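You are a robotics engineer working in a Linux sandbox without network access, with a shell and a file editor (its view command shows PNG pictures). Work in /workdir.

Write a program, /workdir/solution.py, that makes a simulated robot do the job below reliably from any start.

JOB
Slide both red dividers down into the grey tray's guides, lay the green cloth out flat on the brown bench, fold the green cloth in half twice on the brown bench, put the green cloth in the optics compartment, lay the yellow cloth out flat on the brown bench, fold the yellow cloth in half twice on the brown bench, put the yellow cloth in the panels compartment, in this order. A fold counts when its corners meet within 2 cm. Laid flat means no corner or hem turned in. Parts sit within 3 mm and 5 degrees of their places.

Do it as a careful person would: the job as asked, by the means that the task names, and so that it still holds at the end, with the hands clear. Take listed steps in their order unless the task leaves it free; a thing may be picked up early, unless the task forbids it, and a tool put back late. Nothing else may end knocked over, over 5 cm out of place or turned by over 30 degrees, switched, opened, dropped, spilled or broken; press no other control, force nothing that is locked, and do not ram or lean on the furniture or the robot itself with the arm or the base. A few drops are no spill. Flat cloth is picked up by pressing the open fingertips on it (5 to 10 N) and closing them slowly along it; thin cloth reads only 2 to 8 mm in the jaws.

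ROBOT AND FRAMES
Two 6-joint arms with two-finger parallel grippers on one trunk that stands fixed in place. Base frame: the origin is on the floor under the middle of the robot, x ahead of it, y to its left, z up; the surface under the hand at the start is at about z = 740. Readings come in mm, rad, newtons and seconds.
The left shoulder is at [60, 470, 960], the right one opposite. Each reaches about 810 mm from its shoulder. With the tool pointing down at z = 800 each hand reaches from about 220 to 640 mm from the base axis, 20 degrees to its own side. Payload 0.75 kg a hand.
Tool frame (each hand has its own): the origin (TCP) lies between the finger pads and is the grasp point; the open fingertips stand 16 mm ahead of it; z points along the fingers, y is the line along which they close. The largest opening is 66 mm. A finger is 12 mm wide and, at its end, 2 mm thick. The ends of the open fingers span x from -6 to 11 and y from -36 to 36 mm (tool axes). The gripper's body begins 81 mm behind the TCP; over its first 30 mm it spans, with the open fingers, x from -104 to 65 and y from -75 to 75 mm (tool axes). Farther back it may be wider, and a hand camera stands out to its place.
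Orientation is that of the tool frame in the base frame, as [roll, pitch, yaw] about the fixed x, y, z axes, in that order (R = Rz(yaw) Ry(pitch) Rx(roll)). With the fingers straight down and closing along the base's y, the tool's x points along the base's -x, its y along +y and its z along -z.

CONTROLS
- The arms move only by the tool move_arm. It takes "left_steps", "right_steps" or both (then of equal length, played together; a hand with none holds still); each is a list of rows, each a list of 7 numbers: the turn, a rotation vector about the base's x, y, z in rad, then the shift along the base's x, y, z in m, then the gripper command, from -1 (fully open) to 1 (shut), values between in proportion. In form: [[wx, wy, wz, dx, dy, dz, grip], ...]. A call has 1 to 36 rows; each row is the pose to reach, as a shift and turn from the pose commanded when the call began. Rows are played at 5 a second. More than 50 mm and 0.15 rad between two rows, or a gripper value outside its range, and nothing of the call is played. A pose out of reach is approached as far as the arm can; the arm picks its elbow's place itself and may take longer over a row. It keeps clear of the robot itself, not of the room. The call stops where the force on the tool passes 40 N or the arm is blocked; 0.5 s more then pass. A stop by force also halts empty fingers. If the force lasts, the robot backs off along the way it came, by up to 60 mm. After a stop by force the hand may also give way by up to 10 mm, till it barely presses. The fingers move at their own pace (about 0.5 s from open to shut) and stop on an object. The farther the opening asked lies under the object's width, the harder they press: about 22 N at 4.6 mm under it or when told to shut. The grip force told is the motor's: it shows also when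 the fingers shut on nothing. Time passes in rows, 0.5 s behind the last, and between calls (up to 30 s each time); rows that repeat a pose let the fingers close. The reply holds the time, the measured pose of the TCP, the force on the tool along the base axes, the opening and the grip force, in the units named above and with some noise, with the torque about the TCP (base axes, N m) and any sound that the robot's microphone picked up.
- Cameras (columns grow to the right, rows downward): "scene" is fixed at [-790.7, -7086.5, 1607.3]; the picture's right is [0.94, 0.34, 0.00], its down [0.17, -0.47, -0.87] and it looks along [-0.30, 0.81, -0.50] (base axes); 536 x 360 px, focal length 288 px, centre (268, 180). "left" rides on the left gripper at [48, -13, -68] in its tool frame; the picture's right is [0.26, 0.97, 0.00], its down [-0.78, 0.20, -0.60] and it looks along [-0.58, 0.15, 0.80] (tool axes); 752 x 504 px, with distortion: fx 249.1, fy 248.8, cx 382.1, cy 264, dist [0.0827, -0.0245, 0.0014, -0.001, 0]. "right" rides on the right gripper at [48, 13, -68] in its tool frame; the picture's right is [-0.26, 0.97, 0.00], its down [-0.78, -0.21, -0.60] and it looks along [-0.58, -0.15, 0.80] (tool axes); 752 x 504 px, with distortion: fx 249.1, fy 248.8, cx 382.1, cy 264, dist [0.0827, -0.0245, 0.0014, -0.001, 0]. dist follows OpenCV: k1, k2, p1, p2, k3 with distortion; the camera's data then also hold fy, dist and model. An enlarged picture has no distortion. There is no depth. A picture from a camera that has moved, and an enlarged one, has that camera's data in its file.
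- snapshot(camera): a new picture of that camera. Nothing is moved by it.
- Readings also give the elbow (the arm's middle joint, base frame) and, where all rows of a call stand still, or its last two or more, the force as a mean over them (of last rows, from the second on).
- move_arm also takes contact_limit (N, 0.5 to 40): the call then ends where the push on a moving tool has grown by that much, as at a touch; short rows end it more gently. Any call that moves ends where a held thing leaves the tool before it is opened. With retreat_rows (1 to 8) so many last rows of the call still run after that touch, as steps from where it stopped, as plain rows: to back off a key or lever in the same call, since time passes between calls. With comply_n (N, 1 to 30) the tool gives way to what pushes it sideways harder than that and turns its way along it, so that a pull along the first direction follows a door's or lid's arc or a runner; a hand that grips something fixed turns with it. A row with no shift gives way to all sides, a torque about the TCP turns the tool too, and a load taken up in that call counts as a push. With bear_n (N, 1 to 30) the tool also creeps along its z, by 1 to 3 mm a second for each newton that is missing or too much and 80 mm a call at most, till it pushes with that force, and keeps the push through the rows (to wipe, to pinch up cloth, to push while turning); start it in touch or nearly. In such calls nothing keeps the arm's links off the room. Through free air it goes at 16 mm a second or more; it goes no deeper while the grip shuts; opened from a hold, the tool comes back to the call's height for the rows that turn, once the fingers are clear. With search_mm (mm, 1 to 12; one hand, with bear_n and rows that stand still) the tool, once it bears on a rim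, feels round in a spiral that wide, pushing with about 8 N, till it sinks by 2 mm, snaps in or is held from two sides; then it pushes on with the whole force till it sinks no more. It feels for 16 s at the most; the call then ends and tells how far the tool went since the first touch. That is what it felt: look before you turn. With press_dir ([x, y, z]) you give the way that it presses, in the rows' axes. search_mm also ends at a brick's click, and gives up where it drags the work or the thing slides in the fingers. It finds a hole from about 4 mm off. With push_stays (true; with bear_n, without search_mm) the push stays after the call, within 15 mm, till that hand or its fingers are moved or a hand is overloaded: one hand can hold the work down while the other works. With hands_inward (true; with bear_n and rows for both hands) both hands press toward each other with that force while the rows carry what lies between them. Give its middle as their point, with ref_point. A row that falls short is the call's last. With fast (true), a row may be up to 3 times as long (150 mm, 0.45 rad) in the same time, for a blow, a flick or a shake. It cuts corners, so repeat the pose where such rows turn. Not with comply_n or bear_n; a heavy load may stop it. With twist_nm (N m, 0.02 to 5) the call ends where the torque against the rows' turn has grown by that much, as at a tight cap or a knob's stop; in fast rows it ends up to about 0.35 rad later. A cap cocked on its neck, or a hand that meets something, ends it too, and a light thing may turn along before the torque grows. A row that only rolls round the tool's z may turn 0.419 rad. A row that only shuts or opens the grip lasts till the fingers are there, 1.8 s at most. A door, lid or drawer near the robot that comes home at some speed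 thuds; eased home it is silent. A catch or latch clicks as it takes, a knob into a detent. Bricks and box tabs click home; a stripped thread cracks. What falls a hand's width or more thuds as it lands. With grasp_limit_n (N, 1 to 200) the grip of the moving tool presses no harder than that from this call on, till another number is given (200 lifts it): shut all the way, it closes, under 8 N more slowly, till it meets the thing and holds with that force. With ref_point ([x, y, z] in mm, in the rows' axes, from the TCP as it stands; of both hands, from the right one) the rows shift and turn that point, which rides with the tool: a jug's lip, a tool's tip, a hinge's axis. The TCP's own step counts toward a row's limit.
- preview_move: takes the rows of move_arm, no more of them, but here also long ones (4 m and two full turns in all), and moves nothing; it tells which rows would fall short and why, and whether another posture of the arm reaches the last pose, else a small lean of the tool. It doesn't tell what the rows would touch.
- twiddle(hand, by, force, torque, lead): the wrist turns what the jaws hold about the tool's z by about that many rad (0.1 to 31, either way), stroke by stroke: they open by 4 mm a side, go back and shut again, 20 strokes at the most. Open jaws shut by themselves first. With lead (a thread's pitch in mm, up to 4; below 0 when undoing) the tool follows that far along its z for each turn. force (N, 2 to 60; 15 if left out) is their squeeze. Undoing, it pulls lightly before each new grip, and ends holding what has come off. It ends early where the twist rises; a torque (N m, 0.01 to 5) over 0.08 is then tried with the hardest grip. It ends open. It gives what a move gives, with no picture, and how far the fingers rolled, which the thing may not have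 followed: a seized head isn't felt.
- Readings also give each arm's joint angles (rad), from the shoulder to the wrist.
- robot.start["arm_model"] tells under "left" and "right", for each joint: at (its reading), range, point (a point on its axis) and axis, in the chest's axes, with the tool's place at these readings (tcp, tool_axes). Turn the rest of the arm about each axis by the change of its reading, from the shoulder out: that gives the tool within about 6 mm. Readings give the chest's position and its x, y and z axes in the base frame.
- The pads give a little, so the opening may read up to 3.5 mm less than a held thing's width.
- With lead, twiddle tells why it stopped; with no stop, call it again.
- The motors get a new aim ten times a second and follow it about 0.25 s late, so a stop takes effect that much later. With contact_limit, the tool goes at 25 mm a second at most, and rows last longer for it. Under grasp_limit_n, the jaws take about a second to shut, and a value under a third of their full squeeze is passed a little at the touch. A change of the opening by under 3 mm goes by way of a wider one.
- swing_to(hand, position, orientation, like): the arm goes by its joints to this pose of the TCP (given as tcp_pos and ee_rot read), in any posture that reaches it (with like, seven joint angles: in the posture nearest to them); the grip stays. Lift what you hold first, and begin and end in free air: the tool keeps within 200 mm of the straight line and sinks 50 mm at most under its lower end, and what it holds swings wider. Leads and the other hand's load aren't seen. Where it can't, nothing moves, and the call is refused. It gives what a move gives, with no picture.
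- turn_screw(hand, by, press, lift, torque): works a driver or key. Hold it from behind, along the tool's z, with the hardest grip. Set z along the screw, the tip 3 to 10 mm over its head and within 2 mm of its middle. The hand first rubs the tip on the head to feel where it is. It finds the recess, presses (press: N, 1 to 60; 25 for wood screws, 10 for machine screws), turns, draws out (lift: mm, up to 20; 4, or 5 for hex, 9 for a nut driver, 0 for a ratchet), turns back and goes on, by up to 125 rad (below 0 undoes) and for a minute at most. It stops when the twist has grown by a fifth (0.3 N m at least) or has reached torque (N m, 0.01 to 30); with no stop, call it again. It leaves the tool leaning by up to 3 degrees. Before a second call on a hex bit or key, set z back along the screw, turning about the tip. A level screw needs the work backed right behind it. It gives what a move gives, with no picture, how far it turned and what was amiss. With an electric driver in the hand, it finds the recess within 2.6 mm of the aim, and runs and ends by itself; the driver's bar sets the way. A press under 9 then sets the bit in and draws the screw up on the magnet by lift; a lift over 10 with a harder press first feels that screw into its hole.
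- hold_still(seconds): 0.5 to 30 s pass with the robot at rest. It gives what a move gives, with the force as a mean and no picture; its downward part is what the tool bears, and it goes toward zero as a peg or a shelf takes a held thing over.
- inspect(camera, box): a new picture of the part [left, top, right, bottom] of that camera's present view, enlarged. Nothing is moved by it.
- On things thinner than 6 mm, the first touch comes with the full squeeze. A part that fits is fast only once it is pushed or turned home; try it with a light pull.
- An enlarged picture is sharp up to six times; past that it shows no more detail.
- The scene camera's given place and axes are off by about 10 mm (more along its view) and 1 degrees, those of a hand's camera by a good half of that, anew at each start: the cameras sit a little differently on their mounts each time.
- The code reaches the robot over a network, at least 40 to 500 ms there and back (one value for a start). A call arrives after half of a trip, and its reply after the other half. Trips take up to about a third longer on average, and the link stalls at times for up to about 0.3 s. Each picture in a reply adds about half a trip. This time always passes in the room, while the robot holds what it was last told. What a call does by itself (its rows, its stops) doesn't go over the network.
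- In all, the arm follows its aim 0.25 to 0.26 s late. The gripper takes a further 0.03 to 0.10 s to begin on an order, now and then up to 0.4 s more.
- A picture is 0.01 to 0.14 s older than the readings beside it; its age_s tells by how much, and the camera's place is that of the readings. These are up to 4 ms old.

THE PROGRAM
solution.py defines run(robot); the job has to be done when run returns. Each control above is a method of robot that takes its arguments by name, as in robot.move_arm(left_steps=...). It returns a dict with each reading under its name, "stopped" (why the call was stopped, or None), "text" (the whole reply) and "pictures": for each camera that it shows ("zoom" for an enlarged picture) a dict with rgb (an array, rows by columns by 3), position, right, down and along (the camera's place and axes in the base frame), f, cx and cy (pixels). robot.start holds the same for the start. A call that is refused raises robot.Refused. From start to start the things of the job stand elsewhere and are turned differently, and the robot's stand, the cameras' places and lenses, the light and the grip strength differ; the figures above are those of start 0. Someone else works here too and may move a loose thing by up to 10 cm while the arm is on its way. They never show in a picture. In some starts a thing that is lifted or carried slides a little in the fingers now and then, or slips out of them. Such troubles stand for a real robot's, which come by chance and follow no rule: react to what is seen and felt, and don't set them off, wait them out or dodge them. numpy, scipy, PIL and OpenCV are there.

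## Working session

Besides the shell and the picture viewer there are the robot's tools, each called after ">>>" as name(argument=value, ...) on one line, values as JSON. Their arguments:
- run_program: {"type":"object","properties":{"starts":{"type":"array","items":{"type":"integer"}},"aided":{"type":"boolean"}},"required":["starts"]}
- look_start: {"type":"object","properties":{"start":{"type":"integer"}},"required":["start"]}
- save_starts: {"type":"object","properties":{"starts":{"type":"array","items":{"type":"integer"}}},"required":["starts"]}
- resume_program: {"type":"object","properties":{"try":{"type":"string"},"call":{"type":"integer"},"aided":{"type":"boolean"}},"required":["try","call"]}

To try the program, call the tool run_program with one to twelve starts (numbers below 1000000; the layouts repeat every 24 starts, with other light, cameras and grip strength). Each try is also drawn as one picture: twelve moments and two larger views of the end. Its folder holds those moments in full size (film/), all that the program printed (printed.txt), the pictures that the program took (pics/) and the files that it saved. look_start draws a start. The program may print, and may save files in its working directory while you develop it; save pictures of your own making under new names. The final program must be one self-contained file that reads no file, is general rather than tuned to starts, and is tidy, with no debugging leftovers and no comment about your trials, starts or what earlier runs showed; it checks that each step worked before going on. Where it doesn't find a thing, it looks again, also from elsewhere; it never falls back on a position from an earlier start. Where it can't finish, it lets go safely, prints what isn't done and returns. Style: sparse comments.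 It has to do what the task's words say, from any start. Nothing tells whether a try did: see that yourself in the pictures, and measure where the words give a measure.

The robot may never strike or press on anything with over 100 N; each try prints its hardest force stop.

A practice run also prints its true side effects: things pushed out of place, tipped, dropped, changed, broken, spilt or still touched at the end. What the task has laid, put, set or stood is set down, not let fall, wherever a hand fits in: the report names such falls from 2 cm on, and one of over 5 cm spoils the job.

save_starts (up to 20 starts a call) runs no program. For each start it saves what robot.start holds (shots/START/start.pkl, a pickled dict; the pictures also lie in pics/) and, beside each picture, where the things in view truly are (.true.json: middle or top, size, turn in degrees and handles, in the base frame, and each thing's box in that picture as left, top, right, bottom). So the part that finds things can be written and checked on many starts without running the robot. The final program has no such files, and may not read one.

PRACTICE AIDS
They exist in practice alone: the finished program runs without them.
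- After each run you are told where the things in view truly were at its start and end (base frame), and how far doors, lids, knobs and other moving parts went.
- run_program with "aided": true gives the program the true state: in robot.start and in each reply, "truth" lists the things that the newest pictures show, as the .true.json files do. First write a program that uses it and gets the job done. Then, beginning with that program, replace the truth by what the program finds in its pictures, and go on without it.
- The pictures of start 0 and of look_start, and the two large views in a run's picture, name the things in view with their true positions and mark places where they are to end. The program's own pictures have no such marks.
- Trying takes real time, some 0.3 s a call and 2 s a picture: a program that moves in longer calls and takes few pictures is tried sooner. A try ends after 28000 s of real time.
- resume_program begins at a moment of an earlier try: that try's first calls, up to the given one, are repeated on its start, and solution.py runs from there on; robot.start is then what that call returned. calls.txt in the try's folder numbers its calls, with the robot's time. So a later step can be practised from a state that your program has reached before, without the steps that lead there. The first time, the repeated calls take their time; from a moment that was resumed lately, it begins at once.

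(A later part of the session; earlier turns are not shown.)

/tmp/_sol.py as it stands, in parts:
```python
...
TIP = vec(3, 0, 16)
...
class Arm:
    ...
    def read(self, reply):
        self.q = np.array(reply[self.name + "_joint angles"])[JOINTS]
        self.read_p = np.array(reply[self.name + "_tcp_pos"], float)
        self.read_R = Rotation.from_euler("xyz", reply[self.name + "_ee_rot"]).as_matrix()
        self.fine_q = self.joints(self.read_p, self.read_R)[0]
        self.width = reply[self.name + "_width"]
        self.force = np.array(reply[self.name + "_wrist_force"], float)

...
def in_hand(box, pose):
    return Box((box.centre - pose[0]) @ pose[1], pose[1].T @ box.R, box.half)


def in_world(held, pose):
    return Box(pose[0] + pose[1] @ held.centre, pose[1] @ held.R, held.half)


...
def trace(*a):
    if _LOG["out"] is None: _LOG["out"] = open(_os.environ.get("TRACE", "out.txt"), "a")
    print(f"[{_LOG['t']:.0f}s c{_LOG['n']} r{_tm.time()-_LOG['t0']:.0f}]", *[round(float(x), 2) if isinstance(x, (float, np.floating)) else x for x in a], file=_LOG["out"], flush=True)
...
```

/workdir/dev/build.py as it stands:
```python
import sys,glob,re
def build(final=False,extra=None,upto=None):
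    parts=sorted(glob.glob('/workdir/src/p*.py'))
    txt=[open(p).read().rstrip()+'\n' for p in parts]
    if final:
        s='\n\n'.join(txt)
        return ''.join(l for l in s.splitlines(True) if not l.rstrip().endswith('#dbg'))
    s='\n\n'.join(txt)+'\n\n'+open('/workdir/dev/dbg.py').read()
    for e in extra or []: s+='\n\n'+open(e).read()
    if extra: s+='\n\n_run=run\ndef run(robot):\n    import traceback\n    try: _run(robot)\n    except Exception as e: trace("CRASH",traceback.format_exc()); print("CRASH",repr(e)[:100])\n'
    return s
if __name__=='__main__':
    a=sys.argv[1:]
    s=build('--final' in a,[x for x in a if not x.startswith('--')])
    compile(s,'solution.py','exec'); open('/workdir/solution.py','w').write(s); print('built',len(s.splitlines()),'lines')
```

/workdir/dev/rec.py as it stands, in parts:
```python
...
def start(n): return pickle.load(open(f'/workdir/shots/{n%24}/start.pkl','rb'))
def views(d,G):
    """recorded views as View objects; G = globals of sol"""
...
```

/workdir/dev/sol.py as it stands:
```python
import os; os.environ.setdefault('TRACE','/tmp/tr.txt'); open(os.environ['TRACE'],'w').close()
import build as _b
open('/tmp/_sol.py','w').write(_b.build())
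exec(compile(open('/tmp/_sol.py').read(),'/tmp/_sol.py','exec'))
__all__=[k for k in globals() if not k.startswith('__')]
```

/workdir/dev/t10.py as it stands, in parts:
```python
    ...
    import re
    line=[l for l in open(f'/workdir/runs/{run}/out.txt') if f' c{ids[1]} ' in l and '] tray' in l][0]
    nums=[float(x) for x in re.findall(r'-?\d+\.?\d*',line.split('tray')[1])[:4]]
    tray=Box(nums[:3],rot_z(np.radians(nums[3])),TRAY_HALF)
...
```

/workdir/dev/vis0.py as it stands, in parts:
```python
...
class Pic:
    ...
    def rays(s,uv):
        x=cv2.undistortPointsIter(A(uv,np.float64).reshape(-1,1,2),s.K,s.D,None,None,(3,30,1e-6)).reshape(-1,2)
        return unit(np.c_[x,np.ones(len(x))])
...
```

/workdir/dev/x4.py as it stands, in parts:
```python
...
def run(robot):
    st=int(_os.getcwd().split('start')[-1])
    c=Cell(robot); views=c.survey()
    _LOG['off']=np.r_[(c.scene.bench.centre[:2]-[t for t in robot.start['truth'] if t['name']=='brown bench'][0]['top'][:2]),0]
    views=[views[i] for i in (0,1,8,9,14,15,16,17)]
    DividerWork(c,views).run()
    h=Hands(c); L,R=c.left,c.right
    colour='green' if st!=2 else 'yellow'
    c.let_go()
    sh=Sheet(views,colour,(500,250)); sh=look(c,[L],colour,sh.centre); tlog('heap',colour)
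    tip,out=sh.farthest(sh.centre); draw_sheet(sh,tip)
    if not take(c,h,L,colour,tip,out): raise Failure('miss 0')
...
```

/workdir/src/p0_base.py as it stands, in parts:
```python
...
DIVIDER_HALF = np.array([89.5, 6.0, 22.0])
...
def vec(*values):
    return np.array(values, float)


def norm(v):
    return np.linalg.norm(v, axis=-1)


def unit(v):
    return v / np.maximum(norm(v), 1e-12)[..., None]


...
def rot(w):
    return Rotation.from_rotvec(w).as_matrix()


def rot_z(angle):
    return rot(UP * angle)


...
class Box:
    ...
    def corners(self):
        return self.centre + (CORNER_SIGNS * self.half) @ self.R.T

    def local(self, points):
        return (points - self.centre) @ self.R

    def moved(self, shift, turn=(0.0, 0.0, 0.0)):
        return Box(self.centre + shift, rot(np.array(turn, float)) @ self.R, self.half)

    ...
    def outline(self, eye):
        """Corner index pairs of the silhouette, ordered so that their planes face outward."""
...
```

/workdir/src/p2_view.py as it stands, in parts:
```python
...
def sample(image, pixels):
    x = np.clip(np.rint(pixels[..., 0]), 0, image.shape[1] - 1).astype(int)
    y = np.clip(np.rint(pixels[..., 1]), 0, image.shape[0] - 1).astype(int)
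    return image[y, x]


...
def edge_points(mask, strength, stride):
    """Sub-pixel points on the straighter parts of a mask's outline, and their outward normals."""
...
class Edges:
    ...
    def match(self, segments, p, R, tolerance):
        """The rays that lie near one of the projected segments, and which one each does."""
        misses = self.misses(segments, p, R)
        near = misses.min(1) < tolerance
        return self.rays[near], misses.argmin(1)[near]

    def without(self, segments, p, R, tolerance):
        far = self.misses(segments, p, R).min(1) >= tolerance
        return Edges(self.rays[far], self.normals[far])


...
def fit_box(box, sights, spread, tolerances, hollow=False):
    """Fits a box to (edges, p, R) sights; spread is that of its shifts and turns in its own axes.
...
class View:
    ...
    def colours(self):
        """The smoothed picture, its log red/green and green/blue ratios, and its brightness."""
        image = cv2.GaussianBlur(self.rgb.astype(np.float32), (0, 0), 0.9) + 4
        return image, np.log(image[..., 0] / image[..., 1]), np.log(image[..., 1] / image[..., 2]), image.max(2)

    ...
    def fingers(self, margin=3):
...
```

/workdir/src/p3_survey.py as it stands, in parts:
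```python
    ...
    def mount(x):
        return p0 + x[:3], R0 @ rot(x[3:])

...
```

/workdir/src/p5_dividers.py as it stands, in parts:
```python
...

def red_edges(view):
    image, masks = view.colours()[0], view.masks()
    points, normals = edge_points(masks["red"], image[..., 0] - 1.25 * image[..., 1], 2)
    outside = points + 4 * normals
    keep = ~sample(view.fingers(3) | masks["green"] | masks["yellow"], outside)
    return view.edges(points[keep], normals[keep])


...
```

View /tmp/a.png

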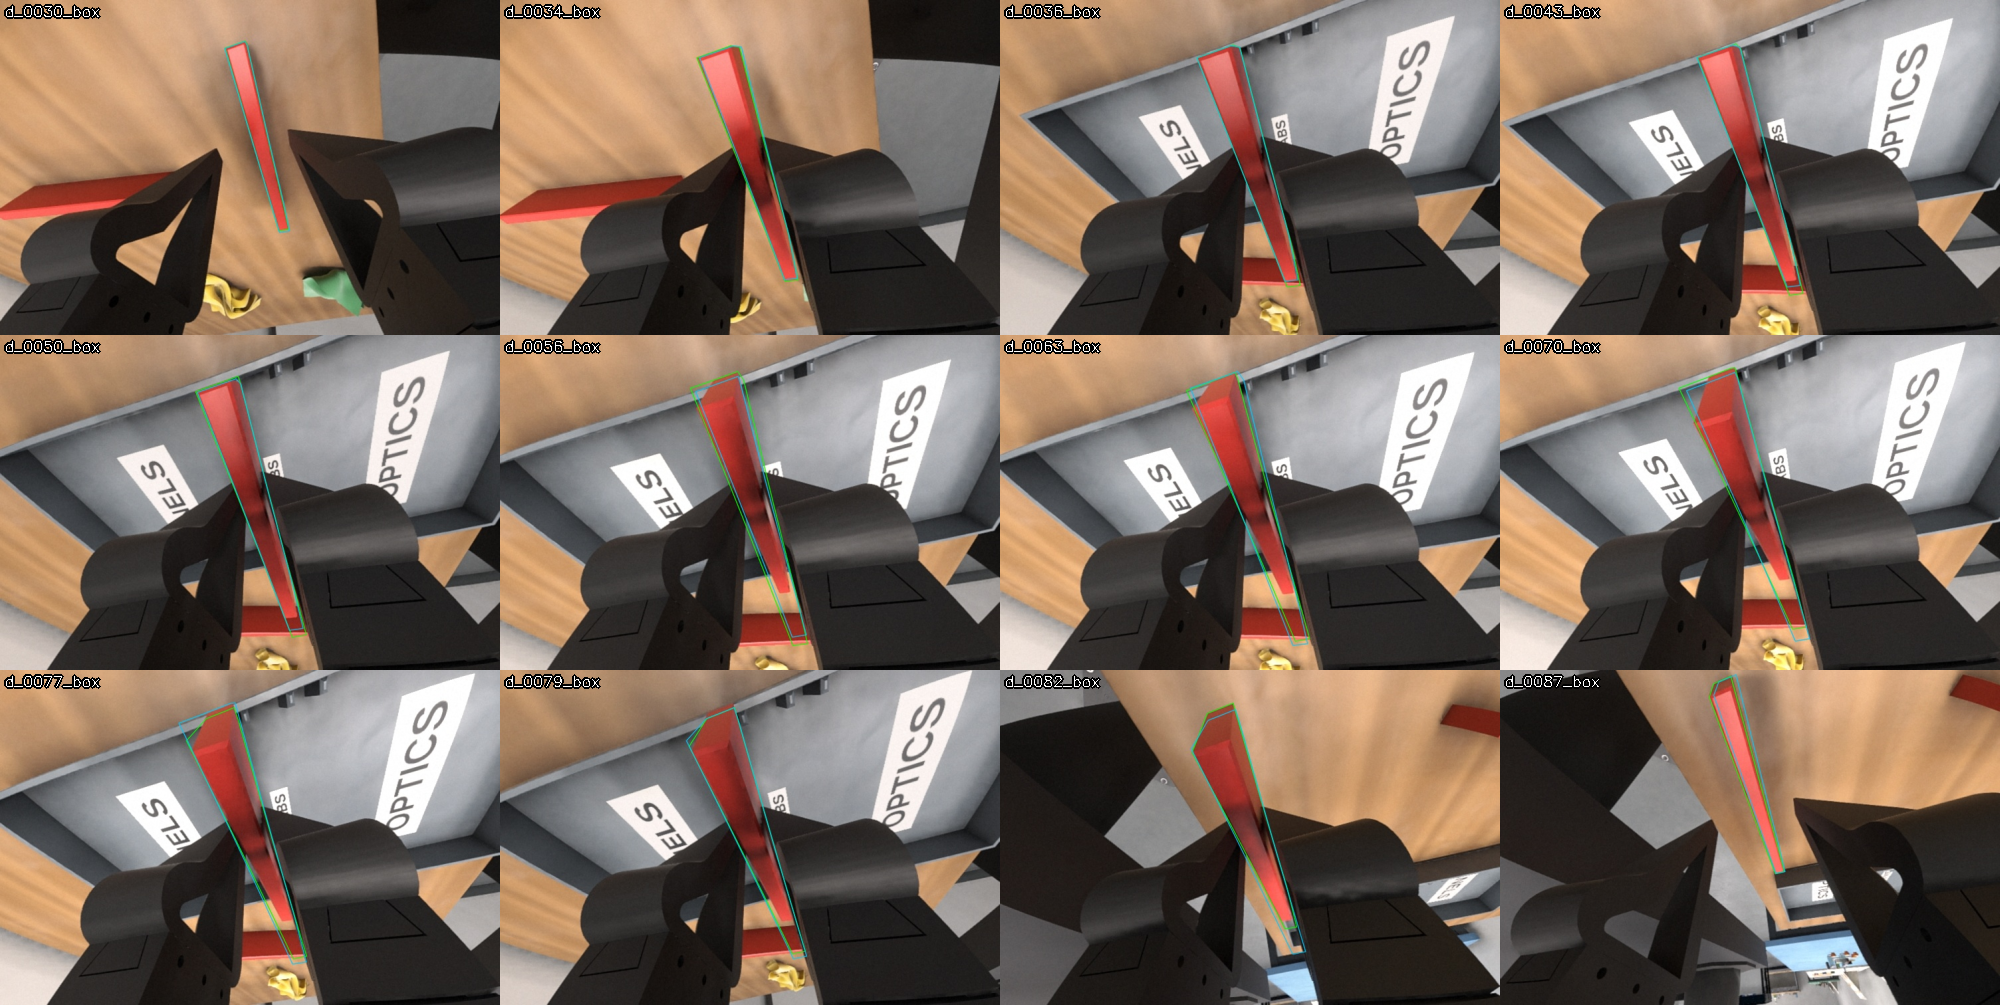

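```bash
cd /workdir && python - <<'EOF'
s=open('src/p5_dividers.py').read()
s=s.replace('''def red_edges(view):
    image, masks = view.colours()[0], view.masks()
    points, normals = edge_points(masks["red"], image[..., 0] - 1.25 * image[..., 1], 2)
    outside = points + 4 * normals
    keep = ~sample(view.fingers(3) | masks["green"] | masks["yellow"], outside)
    return view.edges(points[keep], normals[keep])
''','''def red_edges(view, others=()):
    """The outline of what is red, but for that of these other dividers."""
    image, masks = view.colours()[0], view.masks()
    points, normals = edge_points(masks["red"], image[..., 0] - 1.25 * image[..., 1], 2)
    outside = points + 4 * normals
    keep = ~sample(view.fingers(3) | masks["green"] | masks["yellow"], outside)
    edges = view.edges(points[keep], normals[keep])
    for box in others:
        edges = edges.without(box.corners()[box.outline(view.p)], view.p, view.R, 3.5 / norm(box.centre - view.p))
    return edges


def fit_held(box, pose, sights):
    """A divider in the fingers: where it was, unless a slid or turned one explains clearly more."""
    fits = [(1.12, fit_box(box, sights, [1.5, 0.5, 1.2, 0.02, 0.015, 0.008], (0.02, 0.01, 0.005))[0])]
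    for angle in (0, 0.12, -0.12, 0.3, -0.3):
        turn = pose[1][:, 1] * angle
        guess = box.moved((rot(turn) - np.eye(3)) @ (box.centre - pose[0] + 10 * pose[1][:, 2]), turn)
        fits.append((1, fit_box(guess, sights, [8, 0.3, 6, 0.01, 0.12, 0.005], (0.12, 0.06, 0.03, 0.015, 0.008, 0.004))[0]))

    def support(fit):
        which = [edges.match(fit.corners()[fit.outline(p)], p, R, 0.006)[1] for edges, p, R in sights]
        return np.sqrt(np.bincount(np.concatenate(which), minlength=1)).sum()

    trace("fit_held", [round(support(fit), 1) for _, fit in fits])  #dbg
    return max(fits, key=lambda fit: fit[0] * support(fit[1]))[1]
''')
open('src/p5_dividers.py','w').write(s)
EOF
cd dev; cat > t11.py <<'EOF'
from sol import *
import rec,sys,re,glob
def pose_of(v):
    R=v.R@v.arm.mount[1].T
    return v.p+R@(TIP-v.arm.mount[0]),R
for run in sys.argv[1:]:
    txt=open(f'/workdir/runs/{run}/out.txt').read()
    bench=[float(x) for x in re.findall(r'-?\d+\.?\d*',txt.split('scene')[1])[:2]]
    S=rec.start(int(run.split('start')[1]))
    V=rec.views(run,globals())
    top=[t for v in V for t in v.truth if t['name']=='brown bench'][0]['top']
    off=np.r_[np.array(bench)-top[:2],0]
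    held=None; known=[]
    print(run)
    for v in V:
        T=[t for t in v.truth if t['name']=='divider']
        if len(T)==2: known=T
        if not 9<v.width<13: held=None; continue
        pose=pose_of(v)
        me=min(T,key=lambda t:norm(np.array(t['centre'])-pose[0]))
        ot=max(known,key=lambda t:norm(np.array(t['centre'])-pose[0]))
        others=[Box(np.array(ot['centre'])+off,rot_z(np.radians(ot['yaw'])),DIVIDER_HALF)]
        tb=Box(np.array(me['centre'])+off,rot_z(np.radians(me['yaw'])),DIVIDER_HALF)
        if held is None:
            h=in_hand(tb,pose); side, along = vec(0, np.sign(h.R[1, 1]), 0), unit(h.R[:, 0] * [1, 0, 1])
            held = Box(h.centre * [1, 0, 1]+[1.5,0,1], np.stack([along, side, np.cross(along, side)], 1), DIVIDER_HALF)
        box=fit_held(in_world(held,pose),pose,[(red_edges(v,others),v.p,v.R)])
        held=in_hand(box,pose)
        print('  ',v.id,'err',tb.local(box.centre).round(1),'tilt',round(np.degrees(np.arccos(abs(box.R[2,2]))),1),me['tilt'],open('/tmp/tr.txt').readlines()[-1].split('fit_held')[1].strip().replace('np.float64',''))
EOF
python t11.py 017_start4 016_start14 016_start3 016_start2 017_start6
```

```text
017_start4
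   34 err [-1.   0.1 -0.1] tilt 0.8 1 [(30.1), (29.9), (29.9), (29.9), (27.0), (22.6)]
   36 err [-0.6  0.3 -1.1] tilt 0.4 0 [(25.9), (25.9), (25.9), (25.9), (25.9), (23.7)]
   43 err [-0.3  0.5 -0.7] tilt 1.4 2 [(26.2), (26.2), (26.2), (26.2), (26.2), (26.2)]
   50 err [-0.7 -0.4 -0.9] tilt 3.3 4 [(27.1), (27.1), (27.1), (27.1), (27.1), (27.1)]
   56 err [-1.2  0.8 -0.4] tilt 11.8 12 [(16.3), (29.9), (29.9), (27.5), (29.9), (17.3)]
   63 err [-0.9 -0.7 -0.8] tilt 10.0 10 [(29.7), (28.0), (27.8), (28.6), (24.6), (24.4)]
   70 err [-0.6  0.3 -1.1] tilt 15.0 16 [(22.0), (30.4), (30.4), (28.2), (30.4), (19.8)]
   77 err [-0.6 -0.4 -3.9] tilt 10.5 10 [(27.9), (30.5), (30.5), (30.5), (27.9), (30.5)]
   79 err [-0.6 -0.1 -1.2] tilt 8.7 9 [(30.2), (30.2), (30.2), (30.2), (27.9), (30.2)]
   82 err [ 1.6  0.7 -0.5] tilt 6.8 7 [(30.3), (30.3), (30.3), (30.3), (30.3), (27.8)]
   107 err [ 1.  -0.4  1. ] tilt 0.5 0 [(29.4), (29.4), (29.4), (29.4), (26.9), (29.3)]
   109 err [ 1.  -0.3 -0.2] tilt 0.2 0 [(25.6), (25.6), (25.6), (25.6), (25.7), (22.3)]
   115 err [ 0.9 -0.4 -0.3] tilt 2.0 2 [(26.2), (26.2), (26.2), (26.2), (26.2), (26.2)]
   126 err [-0.4  0.9 -0.2] tilt 10.3 11 [(29.2), (29.2), (29.2), (29.2), (29.2), (29.2)]
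   128 err [-0.6 -0.7  0.3] tilt 0.3 1 [(26.3), (26.3), (26.3), (26.3), (26.3), (17.2)]
016_start14
   33 err [-1.   0.   0.4] tilt 0.3 1 [(17.4), (24.9), (25.0), (24.9), (25.0), (24.4)]
   35 err [0.3 0.2 0.9] tilt 0.6 1 [(27.5), (27.5), (27.5), (27.5), (27.5), (27.5)]
   39 err [-0.1 -0.2 -1.1] tilt 1.8 1 [(27.5), (27.5), (27.5), (27.5), (27.5), (17.8)]
   48 err [ 2.3 -0.1 -0.5] tilt 4.1 4 [(15.4), (19.2), (19.2), (19.2), (13.6), (13.8)]
   50 err [ 2.  -0.4 -1.4] tilt 4.6 5 [(13.1), (15.3), (15.3), (15.3), (15.3), (11.2)]
   52 err [ 2.1 -0.2 -0.9] tilt 0.1 1 [(17.8), (17.7), (17.8), (17.7), (11.7), (15.7)]
   54 err [ 2.1 -0.1 -1.1] tilt 0.2 1 [(16.5), (16.5), (16.5), (16.5), (11.5), (16.5)]
   58 err [ 1.7  0.2 -1.4] tilt 0.5 1 [(18.0), (18.8), (18.8), (18.8), (14.3), (13.4)]
   61 err [ 2.9 -0.6 -1.4] tilt 1.4 2 [(16.0), (16.0), (16.9), (16.0), (11.5), (15.9)]
   65 err [ 1.7 -0.3 -1. ] tilt 0.9 1 [(18.0), (18.8), (18.8), (18.8), (15.0), (14.3)]
   68 err [ 2.4 -0.3 -0.3] tilt 1.0 2 [(14.7), (14.7), (14.7), (14.7), (10.9), (13.7)]
   72 err [ 1.4 -0.2 -0.4] tilt 1.3 1 [(16.5), (16.5), (16.5), (16.5), (12.2), (14.3)]
   75 err [ 1.8 -0.2 -0.6] tilt 0.7 1 [(13.9), (13.9), (13.9), (13.9), (10.1), (11.2)]
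   80 err [ 1.5 -0.4 -0.5] tilt 1.5 2 [(17.6), (17.6), (17.6), (17.6), (13.5), (15.0)]
   104 err [ 0.4 -1.  -2.8] tilt 8.6 10 [(17.1), (22.6), (22.6), (21.8), (20.0), (11.6)]
   106 err [ 0.4 -0.3 -1.7] tilt 2.9 2 [(23.8), (23.8), (23.8), (23.8), (23.8), (19.8)]
   110 err [ 0.8 -0.3 -1.2] tilt 7.6 7 [(17.5), (27.9), (27.9), (27.9), (27.9), (27.9)]
   113 err [-0.2 -0.2 -0.5] tilt 7.3 7 [(24.5), (24.5), (24.5), (24.5), (22.2), (20.9)]
   116 err [ 0.1  0.4 -1.2] tilt 1.9 1 [(27.4), (27.4), (27.4), (27.4), (27.4), (20.8)]
016_start3
   33 err [ 1.  -0.1 -0.4] tilt 0.3 1 [(22.3), (30.5), (29.4), (30.5), (29.6), (30.5)]
   35 err [ 0.5  0.7 -0.2] tilt 0.5 1 [(28.2), (28.2), (28.2), (28.2), (26.6), (20.3)]
   39 err [ 0.8  1.6 -0.3] tilt 0.5 0 [(27.5), (28.1), (28.1), (28.1), (28.1), (21.6)]
   42 err [-0.   1.4 -0.5] tilt 0.5 0 [(25.4), (25.4), (26.0), (25.4), (26.0), (21.9)]
   46 err [-0.6  1.1 -2.2] tilt 0.5 1 [(29.3), (29.3), (29.8), (29.3), (29.8), (26.0)]
   49 err [ 0.6  1.  -1.5] tilt 0.4 1 [(25.6), (26.5), (25.7), (26.5), (26.1), (21.8)]
   54 err [-0.3  1.2 -2.2] tilt 1.2 0 [(28.5), (28.5), (29.0), (28.5), (28.9), (23.7)]
   57 err [ 0.8  0.5 -2.7] tilt 0.2 0 [(25.7), (25.7), (25.7), (25.7), (25.7), (25.9)]
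   61 err [-0.3  0.7 -2.2] tilt 0.7 0 [(29.8), (29.8), (29.5), (29.8), (30.0), (26.5)]
   64 err [ 0.   0.7 -2.3] tilt 0.7 1 [(25.7), (25.7), (25.7), (25.7), (25.7), (23.9)]
   68 err [ 0.1  0.7 -3.1] tilt 1.2 1 [(30.3), (30.3), (30.3), (30.3), (30.2), (30.2)]
   71 err [ 0.1  1.4 -3.3] tilt 0.9 0 [(25.8), (25.8), (25.8), (25.8), (25.8), (21.8)]
   75 err [ 0.3  0.7 -4.5] tilt 0.6 0 [(29.6), (29.6), (29.6), (29.6), (29.6), (29.6)]
   79 err [-1.6 -0.4 -2.2] tilt 1.0 1 [(31.2), (34.9), (34.9), (34.9), (30.8), (34.9)]
   103 err [-0.8  0.5 -1.4] tilt 0.4 0 [(24.3), (31.0), (30.7), (31.0), (27.2), (23.4)]
   105 err [ 0.  -1.2 -1.8] tilt 0.9 1 [(24.9), (24.9), (24.9), (24.9), (24.9), (19.4)]
   109 err [-0.2 -1.2 -1.3] tilt 1.2 2 [(26.8), (26.7), (26.7), (26.8), (26.7), (20.8)]
   118 err [-0.4  0.1 -0.4] tilt 0.3 1 [(29.4), (29.4), (29.4), (29.4), (30.0), (25.9)]
   120 err [-0.8 -0.9 -1.1] tilt 1.1 1 [(30.4), (30.5), (30.5), (30.5), (27.1), (21.1)]
   125 err [-0.1 -1.4  0.7] tilt 0.1 1 [(34.1), (34.1), (34.1), (34.1), (34.1), (26.4)]
016_start2
   33 err [-1.4 -1.  -0.5] tilt 0.3 1 [(19.9), (27.0), (27.0), (27.0), (27.0), (27.0)]
   35 err [-0.4  0.3 -0.1] tilt 1.9 1 [(28.5), (28.5), (28.5), (28.5), (28.5), (22.0)]
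   40 err [ 0.3 -0.2 -0.3] tilt 1.3 0 [(27.3), (27.3), (27.2), (27.3), (27.3), (21.0)]
   49 err [-0.2 -0.7 -1.7] tilt 0.8 0 [(29.1), (29.0), (29.0), (29.0), (19.9), (24.7)]
   51 err [-1.  -0.4 -1. ] tilt 0.6 1 [(29.2), (29.2), (29.2), (29.2), (29.2), (29.2)]
   84 err [ 1.2  0.1 -1.2] tilt 0.3 0 [(19.5), (28.1), (28.1), (28.1), (28.1), (28.1)]
   86 err [-0.5  0.4  0.1] tilt 0.8 0 [(27.8), (27.8), (27.8), (27.8), (25.0), (24.4)]
   90 err [-0.3 -0.1 -0.2] tilt 0.4 1 [(31.2), (31.0), (30.6), (30.9), (30.6), (22.9)]
017_start6
   34 err [ 0.5 -0.5 -0.8] tilt 0.5 0 [(27.6), (27.6), (27.6), (27.6), (23.9), (25.7)]
   36 err [ 0.4 -1.6 -1.6] tilt 0.1 0 [(29.3), (29.3), (29.2), (29.3), (29.2), (29.2)]
   48 err [-1.6  1.  -0.5] tilt 0.3 1 [(27.2), (27.2), (27.2), (27.2), (20.7), (14.1)]
   50 err [-0.8  1.5 -0.6] tilt 0.7 0 [(31.6), (31.4), (31.4), (31.4), (28.4), (16.9)]
```

```bash
cd /workdir; wc -l src/*.py dev/*.py; cat src/p0_base.py src/p1_arm.py
```

```text
   139 src/p0_base.py
   257 src/p1_arm.py
   237 src/p2_view.py
   137 src/p3_survey.py
   125 src/p4_cell.py
   125 src/p5_dividers.py
   275 src/p6_insert.py
    64 src/p7_sheet.py
    80 src/p8_hands.py
    15 dev/build.py
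    31 dev/dbg.py
    32 dev/ex0.py
    87 dev/lib0.py
    12 dev/mont.py
    27 dev/rec.py
     5 dev/sol.py
    53 dev/t1.py
    14 dev/t10.py
    29 dev/t11.py
    35 dev/t2.py
    45 dev/t3.py
    61 dev/t4.py
    23 dev/t5.py
    31 dev/t6.py
    11 dev/t7.py
     5 dev/t8.py
    18 dev/t9.py
    51 dev/vis0.py
    20 dev/x1.py
    19 dev/x2.py
     5 dev/x3.py
    88 dev/x4.py
  2156 total
"""Sets two dividers into a tray, then spreads, folds and stows two cloths.

Lengths are in mm and angles in rad. The arms' readings are corrected by a model that is
fitted, at each start, to the edges of the bench, the tray and the fingers in the pictures.
"""
from contextlib import suppress

import cv2
import numpy as np
from scipy.ndimage import gaussian_filter1d, map_coordinates
from scipy.spatial.transform import Rotation

BENCH_Z = 740.0
TRAY_HALF = np.array([201.0, 94.0, 17.0])
TRAY_FLOOR = BENCH_Z + 4
SLOT_OFFSET = 20.7
COMPARTMENT_OFFSET = 112.0
DIVIDER_HALF = np.array([89.5, 6.0, 22.0])
MAX_OPENING = 66.0
UP = np.array([0.0, 0.0, 1.0])
TOOL_DOWN = np.diag([-1.0, 1.0, -1.0])


class Failure(Exception):
    """A step that could not be completed."""


def vec(*values):
    return np.array(values, float)


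def norm(v):
    return np.linalg.norm(v, axis=-1)


def unit(v):
    return v / np.maximum(norm(v), 1e-12)[..., None]


def wrap(angle, period=2 * np.pi):
    return (angle + period / 2) % period - period / 2


def heading(v):
    return np.arctan2(v[..., 1], v[..., 0])


def direction(angle):
    return np.stack([np.cos(angle), np.sin(angle)], -1)


def across(v):
    return np.stack([-v[..., 1], v[..., 0]], -1)


def raised(xy, height=0.0):
    """The point at this height above the bench."""
    xy = np.asarray(xy, float)[..., :2]
    return np.concatenate([xy, np.full(xy.shape[:-1] + (1,), BENCH_Z + height)], -1)


def rot(w):
    return Rotation.from_rotvec(w).as_matrix()


def rot_z(angle):
    return rot(UP * angle)


def rotvec(R):
    return Rotation.from_matrix(R).as_rotvec()


def apply(R, v):
    return (R @ v[..., None])[..., 0]


def orthonormal(R):
    u, _, v = np.linalg.svd(R)
    return u @ v


def tool_rotation(yaw, lean=(0.0, 0.0)):
    """Fingers down and the camera facing yaw, then the fingertips swung by the vector lean."""
    return rot(vec(lean[1], -lean[0], 0)) @ rot_z(yaw) @ TOOL_DOWN


def yaw_and_lean(R):
    lean = unit(R[:2, 2]) * np.arccos(np.clip(-R[2, 2], -1, 1))
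    return heading(-(rot(vec(-lean[1], lean[0], 0)) @ R)[:, 0]), lean


CORNER_SIGNS = np.array([[x, y, z] for x in (-1, 1) for y in (-1, 1) for z in (-1, 1)], float)


class Box:
    def __init__(self, centre, R, half):
        self.centre, self.R, self.half = np.array(centre, float), R, np.array(half, float)

    def corners(self):
        return self.centre + (CORNER_SIGNS * self.half) @ self.R.T

    def local(self, points):
        return (points - self.centre) @ self.R

    def moved(self, shift, turn=(0.0, 0.0, 0.0)):
        return Box(self.centre + shift, rot(np.array(turn, float)) @ self.R, self.half)

    def clearance(self, xy):
        """Distance in the plan from the box's footprint, negative inside."""
        axes = unit(self.R[:2, 0])
        axes = np.stack([axes, across(axes)], 1)
        half = np.abs((self.corners() - self.centre)[:, :2] @ axes).max(0)
        d = np.abs((np.asarray(xy)[..., :2] - self.centre[:2]) @ axes) - half
        return norm(np.maximum(d, 0)) + np.minimum(d.max(-1), 0)

    def outline(self, eye):
        """Corner index pairs of the silhouette, ordered so that their planes face outward."""
        seen, corners, pairs = self.local(eye), self.corners(), []
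        for i, signs in enumerate(CORNER_SIGNS):
            for axis in range(3):
                faces = np.delete(signs * seen > self.half, axis)
                if signs[axis] < 0 and faces[0] != faces[1]:
                    j = i + (4 >> axis)
                    inward = np.cross(corners[i] - eye, corners[j] - eye) @ (self.centre - eye) > 0
                    pairs.append((j, i) if inward else (i, j))
        return np.array(pairs, int).reshape(-1, 2)


def robust_fit(residuals, x, spread, scale, prior=0.0, weight=1.0, steps=3):
    """Gauss-Newton with a Cauchy loss of width scale and a Gaussian prior of this spread."""
    x, spread = np.array(x, float), np.array(spread, float)
    for _ in range(steps):
        r = residuals(x)
        J = np.stack([(residuals(x + d) - r) / 1e-4 for d in np.diag(spread * 1e-4)], 1)
        w = weight / (scale ** 2 + r ** 2)
        H = J.T @ (J * w[:, None]) + np.eye(len(x))
        x -= spread * np.linalg.solve(H, J.T @ (w * r) + (x - prior) / spread)
    return x
JOINTS = [0, 1, 3, 4, 5, 6]
TIP = vec(3, 0, 16)
# Joint offsets, sag of four joints, shift and tilt of the shoulder, shift and turn of the camera.
ERROR_SPREAD = np.r_[0.03, 0.03, 0.03, 0.07, 0.05, 0.09, [0.006] * 4, 15, 10, 10, 0.015, 0.015,
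                     1.0, 1.0, 1.5, [0.007] * 3]

# How far a joint trails its command by friction, and sinks under the arm's weight.
DEAD_BAND = vec(4.3, 10, 7, 1, 2, 4) / 1000
SAG = vec(0, 7, 5.5, 0, 3, 0) / 1000


class Arm:
    """One arm's kinematics. Poses are those of the point between the fingertips' ends."""

    def __init__(self, name, start):
        model, chest = start["arm_model"][name], np.array(start["chest position"])
        self.name = name
        self.side = 1 if name == "left" else -1
        self.at = np.array(model["at"])[JOINTS]
        self.limits = np.array(model["range"])[JOINTS]
        self.axes = unit(np.array(model["axis"])[JOINTS])
        self.points = np.array(model["point"])[JOINTS] + chest
        self.tcp = np.array(model["tcp"]) + chest
        self.shoulder = self.points[1]
        upper = self.points[2] - self.shoulder
        self.links = norm(np.diff([self.shoulder, self.points[2], self.points[4], self.tcp], axis=0))
        self.crank = np.arctan2(norm(upper[:2]), upper[2]) - self.at[1]
        self.errors = np.zeros(len(ERROR_SPREAD))
        self.read(start)
        self.lead, self.aimed = np.zeros(6), self.fine_q
        camera = start["pictures"][name]
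        self.told_mount = (self.read_R.T @ (camera["position"] - self.read_p), self.read_R.T @ camera_axes(camera))
        self.mount = self.told_mount
        self.opening = MAX_OPENING

    def read(self, reply):
        self.q = np.array(reply[self.name + "_joint angles"])[JOINTS]
        self.read_p = np.array(reply[self.name + "_tcp_pos"], float)
        self.read_R = Rotation.from_euler("xyz", reply[self.name + "_ee_rot"]).as_matrix()
        self.fine_q = self.joints(self.read_p, self.read_R)[0]
        self.width = reply[self.name + "_width"]
        self.force = np.array(reply[self.name + "_wrist_force"], float)

    def follow(self, picture):
        """Brings the pose up to date from the camera's place in a new picture."""
        self.read_R = camera_axes(picture) @ self.told_mount[1].T
        self.read_p = picture["position"] - self.read_R @ self.told_mount[0]
        self.fine_q = self.joints(self.read_p, self.read_R)[0]

    def posture(self, q):
        """Joint axes, points on them, and the weight's torque about each."""
        R, t, axes, points = np.eye(3), np.zeros(3), [], []
        for axis, point, turn in zip(self.axes, self.points, rot(self.axes * (q - self.at)[:, None])):
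            axes.append(R @ axis)
            points.append(R @ point + t)
            t, R = t + R @ (point - turn @ point), R @ turn
        axes, points = np.array(axes), np.array(points)
        masses = (points[[1, 2, 4]] + [points[2], points[4], R @ self.tcp + t]) / 2
        levers = np.array([(masses[first:] - points[j]).sum(0) for j, first in enumerate([0, 0, 1, 1, 2, 2])])
        return axes, points, (np.cross(levers, -UP) * axes).sum(1) / [300, 300, 300, 100, 100, 100]

    def true_camera(self, posture, p, R, errors):
        """The camera's true pose from its told one; takes stacks of poses as well."""
        axes, points, torque = posture
        offsets = errors[:6] + torque * np.r_[0, errors[6:10], 0]
        p, R = p + R @ errors[15:18], R @ rot(errors[18:21])
        for j in range(5, -1, -1):
            turn = rot(axes[..., j, :] * offsets[..., j, None])
            p, R = points[..., j, :] + apply(turn, p - points[..., j, :]), turn @ R
        tilt = rot(np.r_[errors[13:15], 0])
        return self.shoulder + apply(tilt, p - self.shoulder) + errors[10:13], tilt @ R

    def true_pose(self, q, p, R):
        p, R = self.true_camera(self.posture(q), p + R @ self.told_mount[0], R @ self.told_mount[1], self.errors)
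        R = R @ self.mount[1].T
        return p + R @ (TIP - self.mount[0]), R

    @property
    def pose(self):
        return self.true_pose(self.q, self.read_p, self.read_R)

    @property
    def tip(self):
        return self.pose[0]

    def joints(self, tcp, R):
        """Joint angles for a pose as read, and the reach left over."""
        upper, fore, hand = self.links
        w = tcp - hand * R[:, 2] - self.shoulder
        spare = upper + fore - norm(w)
        d = np.clip(norm(w), 50, upper + fore - 1e-3)
        line, swing = np.arctan2(norm(w[:2]), w[2]), heading(w)
        lift = line - np.arccos((upper ** 2 + d ** 2 - fore ** 2) / (2 * upper * d)) - self.crank
        slope = line + np.arccos((fore ** 2 + d ** 2 - upper ** 2) / (2 * fore * d))
        along = np.r_[np.sin(slope) * direction(swing), np.cos(slope)]
        level = np.r_[across(direction(swing)), 0]
        hinge = unit(np.cross(along, R[:, 2]))
        roll = np.arctan2(np.cross(level, hinge) @ along, level @ hinge)
        spin = np.arctan2(np.cross(hinge, R[:, 1]) @ R[:, 2], hinge @ R[:, 1])
        pitch = np.arccos(np.clip(along @ R[:, 2], -1, 1))
        return vec(swing, lift, slope - lift, roll, pitch, spin) * [-self.side, 1, 1, -self.side, 1, -self.side], spare

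    def reading_for(self, tip, R, rounds=2):
        """The pose to read when the fingertips truly are at this one."""
        read_p, read_R = tip - R @ TIP, R
        for _ in range(rounds):
            true_p, true_R = self.true_pose(self.joints(read_p, read_R)[0], read_p, read_R)
            turn = R @ true_R.T
            read_p, read_R = tip + turn @ (read_p - true_p), turn @ read_R
        return read_p, read_R

    def commands(self, poses):
        """The present command, then those under which the soft joints follow these poses."""
        self.lead = np.clip(self.lead + self.aimed - self.fine_q, -DEAD_BAND, DEAD_BAND)
        self.aimed, aims = self.fine_q, []
        for p, R in [(self.read_p, self.read_R)] + poses:
            q = self.joints(p, R)[0]
            self.lead = np.clip(self.lead + 6 * (q - self.aimed), -DEAD_BAND, DEAD_BAND)
            self.aimed = q
            axes, points, torque = self.posture(q)
            turns = axes * (self.lead - SAG * torque)[:, None]
            aims.append((p + np.cross(turns, p - points).sum(0), rot(turns.sum(0)) @ R))
        return aims

    def arrived(self, origin, stopped):
        """A joint that has moved far trails by its dead band, wherever it came to rest."""
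        slid = np.clip(np.abs(self.fine_q - origin) / (5 * DEAD_BAND), 0, 1)
        self.aimed = self.aimed + slid * (self.fine_q - self.aimed)
        if stopped:
            self.lead, self.aimed = np.zeros(6), self.fine_q

    def ease(self, tip, R, exact=False):
        """How well a pose can be taken: below 0 it can't, from 1 on with room to spare."""
        q, spare = self.joints(*(self.reading_for(tip, R, 1) if exact else (tip - R @ TIP, R)))
        room = np.minimum(q - self.limits[:, 0], self.limits[:, 1] - q).min()
        return min((spare - (6 if exact else 14)) / 20, (room - 0.15) / 0.3, (q[4] - 0.25) / 0.3,
                   (1.5 - abs(q[3])) / 0.5)

    def within_reach(self, p, R):
        q, spare = self.joints(p, R)
        return spare > -2 and (q > self.limits[:, 0]).all() and (q < self.limits[:, 1]).all()

    def bearing(self, point):
        return heading(point[:2] - self.shoulder[:2])

    def reaching(self, tip, yaw, max_lean=0.65, wanted=0.6, lean=(0.0, 0.0), outward=None):
        """The orientation nearest to the one asked in which the point is reached, or None."""
        outward = direction(self.bearing(tip)) if outward is None else outward
        best, found = 0.0, None
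        for extra in sorted(np.arange(-0.3, max_lean + 0.01, 0.05), key=abs):
            total = np.array(lean) + extra * outward
            if norm(total) <= max_lean + 0.01:
                R = tool_rotation(yaw, total)
                ease = self.ease(tip, R)
                if ease >= wanted:
                    return R
                if ease > best:
                    best, found = ease, R
        return found

    def between(self, start, end, share):
        """Poses on the way, turning so that the wrist doesn't pass its limit."""
        states = []
        for p, R in (start, end):
            yaw, lean = yaw_and_lean(R)
            bearing = self.bearing(p - R[:, 2] * self.links[2])
            states.append(np.r_[p, bearing + wrap(yaw - bearing), lean])
        return [(s[:3], tool_rotation(s[3], s[4:])) for s in states[0] + np.outer(share, states[1] - states[0])]


def camera_axes(picture):
    return orthonormal(np.stack([picture["right"], picture["down"], picture["along"]], 1))


def grip_value(opening):
    return float(np.clip(1 - 2 * opening / MAX_OPENING, -1, 1))


class Motion:
    """Moves the hands, in true coordinates."""

    def __init__(self, robot):
        self.robot = robot
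        self.left, self.right = self.arms = [Arm(name, robot.start) for name in ("left", "right")]
        self.stopped = None

    def other(self, arm):
        return self.left if arm is self.right else self.right

    def note(self, reply):
        self.stopped = reply["stopped"]
        for arm in self.arms:
            arm.read(reply)
        trace_reply(self, reply)  #dbg

    def play(self, tracks, **options):
        """Plays, for each arm, rows of (position, orientation, opening) in its readings' terms."""
        origins = {arm: arm.fine_q for arm in tracks}
        aims = {arm: arm.commands([row[:2] for row in track]) for arm, track in tracks.items()}
        for first in range(0, max(map(len, tracks.values())), 36):
            steps = {}
            for arm, track in tracks.items():
                (p0, R0), *poses = aims[arm][first:first + 37]
                openings = [row[2] for row in track[first:first + 36]]
                steps[arm.name + "_steps"] = [[*map(float, np.r_[rotvec(R @ R0.T), (p - p0) / 1000]), grip_value(w)]
                                              for (p, R), w in zip(poses, openings)]
                arm.opening = openings[-1]
            trace_call(steps, options)  #dbg
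            self.note(self.robot.move_arm(**steps, **options))
            if self.stopped:
                break
        for arm in tracks:
            arm.arrived(origins[arm], self.stopped)
        return not self.stopped

    def move(self, paths, step=35.0, turn=0.125, rest=0, **options):
        """Takes each arm along its waypoints (tip, R) or (tip, R, opening), all in time."""
        legs = max(map(len, paths.values()))
        last = {arm: (*arm.pose, arm.opening) for arm in paths}
        tracks = {arm: [] for arm in paths}
        for leg in range(legs):
            goals = {arm: (*path[min(leg, len(path) - 1)], last[arm][2])[:3] for arm, path in paths.items()}
            count = 1
            while True:
                rows, need = {}, 0.0
                share = np.arange(1, count + 1) / count
                for arm, goal in goals.items():
                    poses = [arm.reading_for(*pose) for pose in arm.between(last[arm][:2], goal[:2], share)]
                    rows[arm] = [(*pose, last[arm][2] + s * (goal[2] - last[arm][2])) for pose, s in zip(poses, share)]
                    chain = (tracks[arm][-1:] or [(arm.read_p, arm.read_R)]) + poses
                    for a, b in zip(chain, chain[1:]):
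                        need = max(need, norm(b[0] - a[0]) / step, norm(rotvec(b[1] @ a[1].T)) / turn)
                if need <= 1.03:
                    break
                if count > 150:
                    raise Failure(f"no smooth way for the {' and '.join(arm.name for arm in paths)} arm")
                count = max(count + 1, min(int(count * need), 4 * count + 8))
            for arm in paths:
                if not all(arm.within_reach(*row[:2]) for row in rows[arm][min(2, count - 1):]):
                    raise Failure(f"the way is out of the {arm.name} arm's reach")
                tracks[arm] += rows[arm]
            last = goals
        return self.play({arm: track + track[-1:] * rest for arm, track in tracks.items()}, **options)

    def settle(self, goals, within=1.5, tries=3):
        """Corrects what the soft joints leave of the way to these poses; height counts less."""
        for _ in range(tries):
            off = {arm: [goal] for arm, goal in goals.items() if norm((goal[0] - arm.tip) * [1, 1, 0.5]) > within}
            if not off or not self.move(off, rest=1):
                break

    def set_opening(self, openings, rows=1, **options):
        return self.play({arm: [(arm.read_p, arm.read_R, w) for w in np.linspace(arm.opening, goal, rows + 1)[1:]]
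                          for arm, goal in openings.items()}, **options)

    def wait(self, seconds):
        self.note(self.robot.hold_still(seconds=seconds))
```

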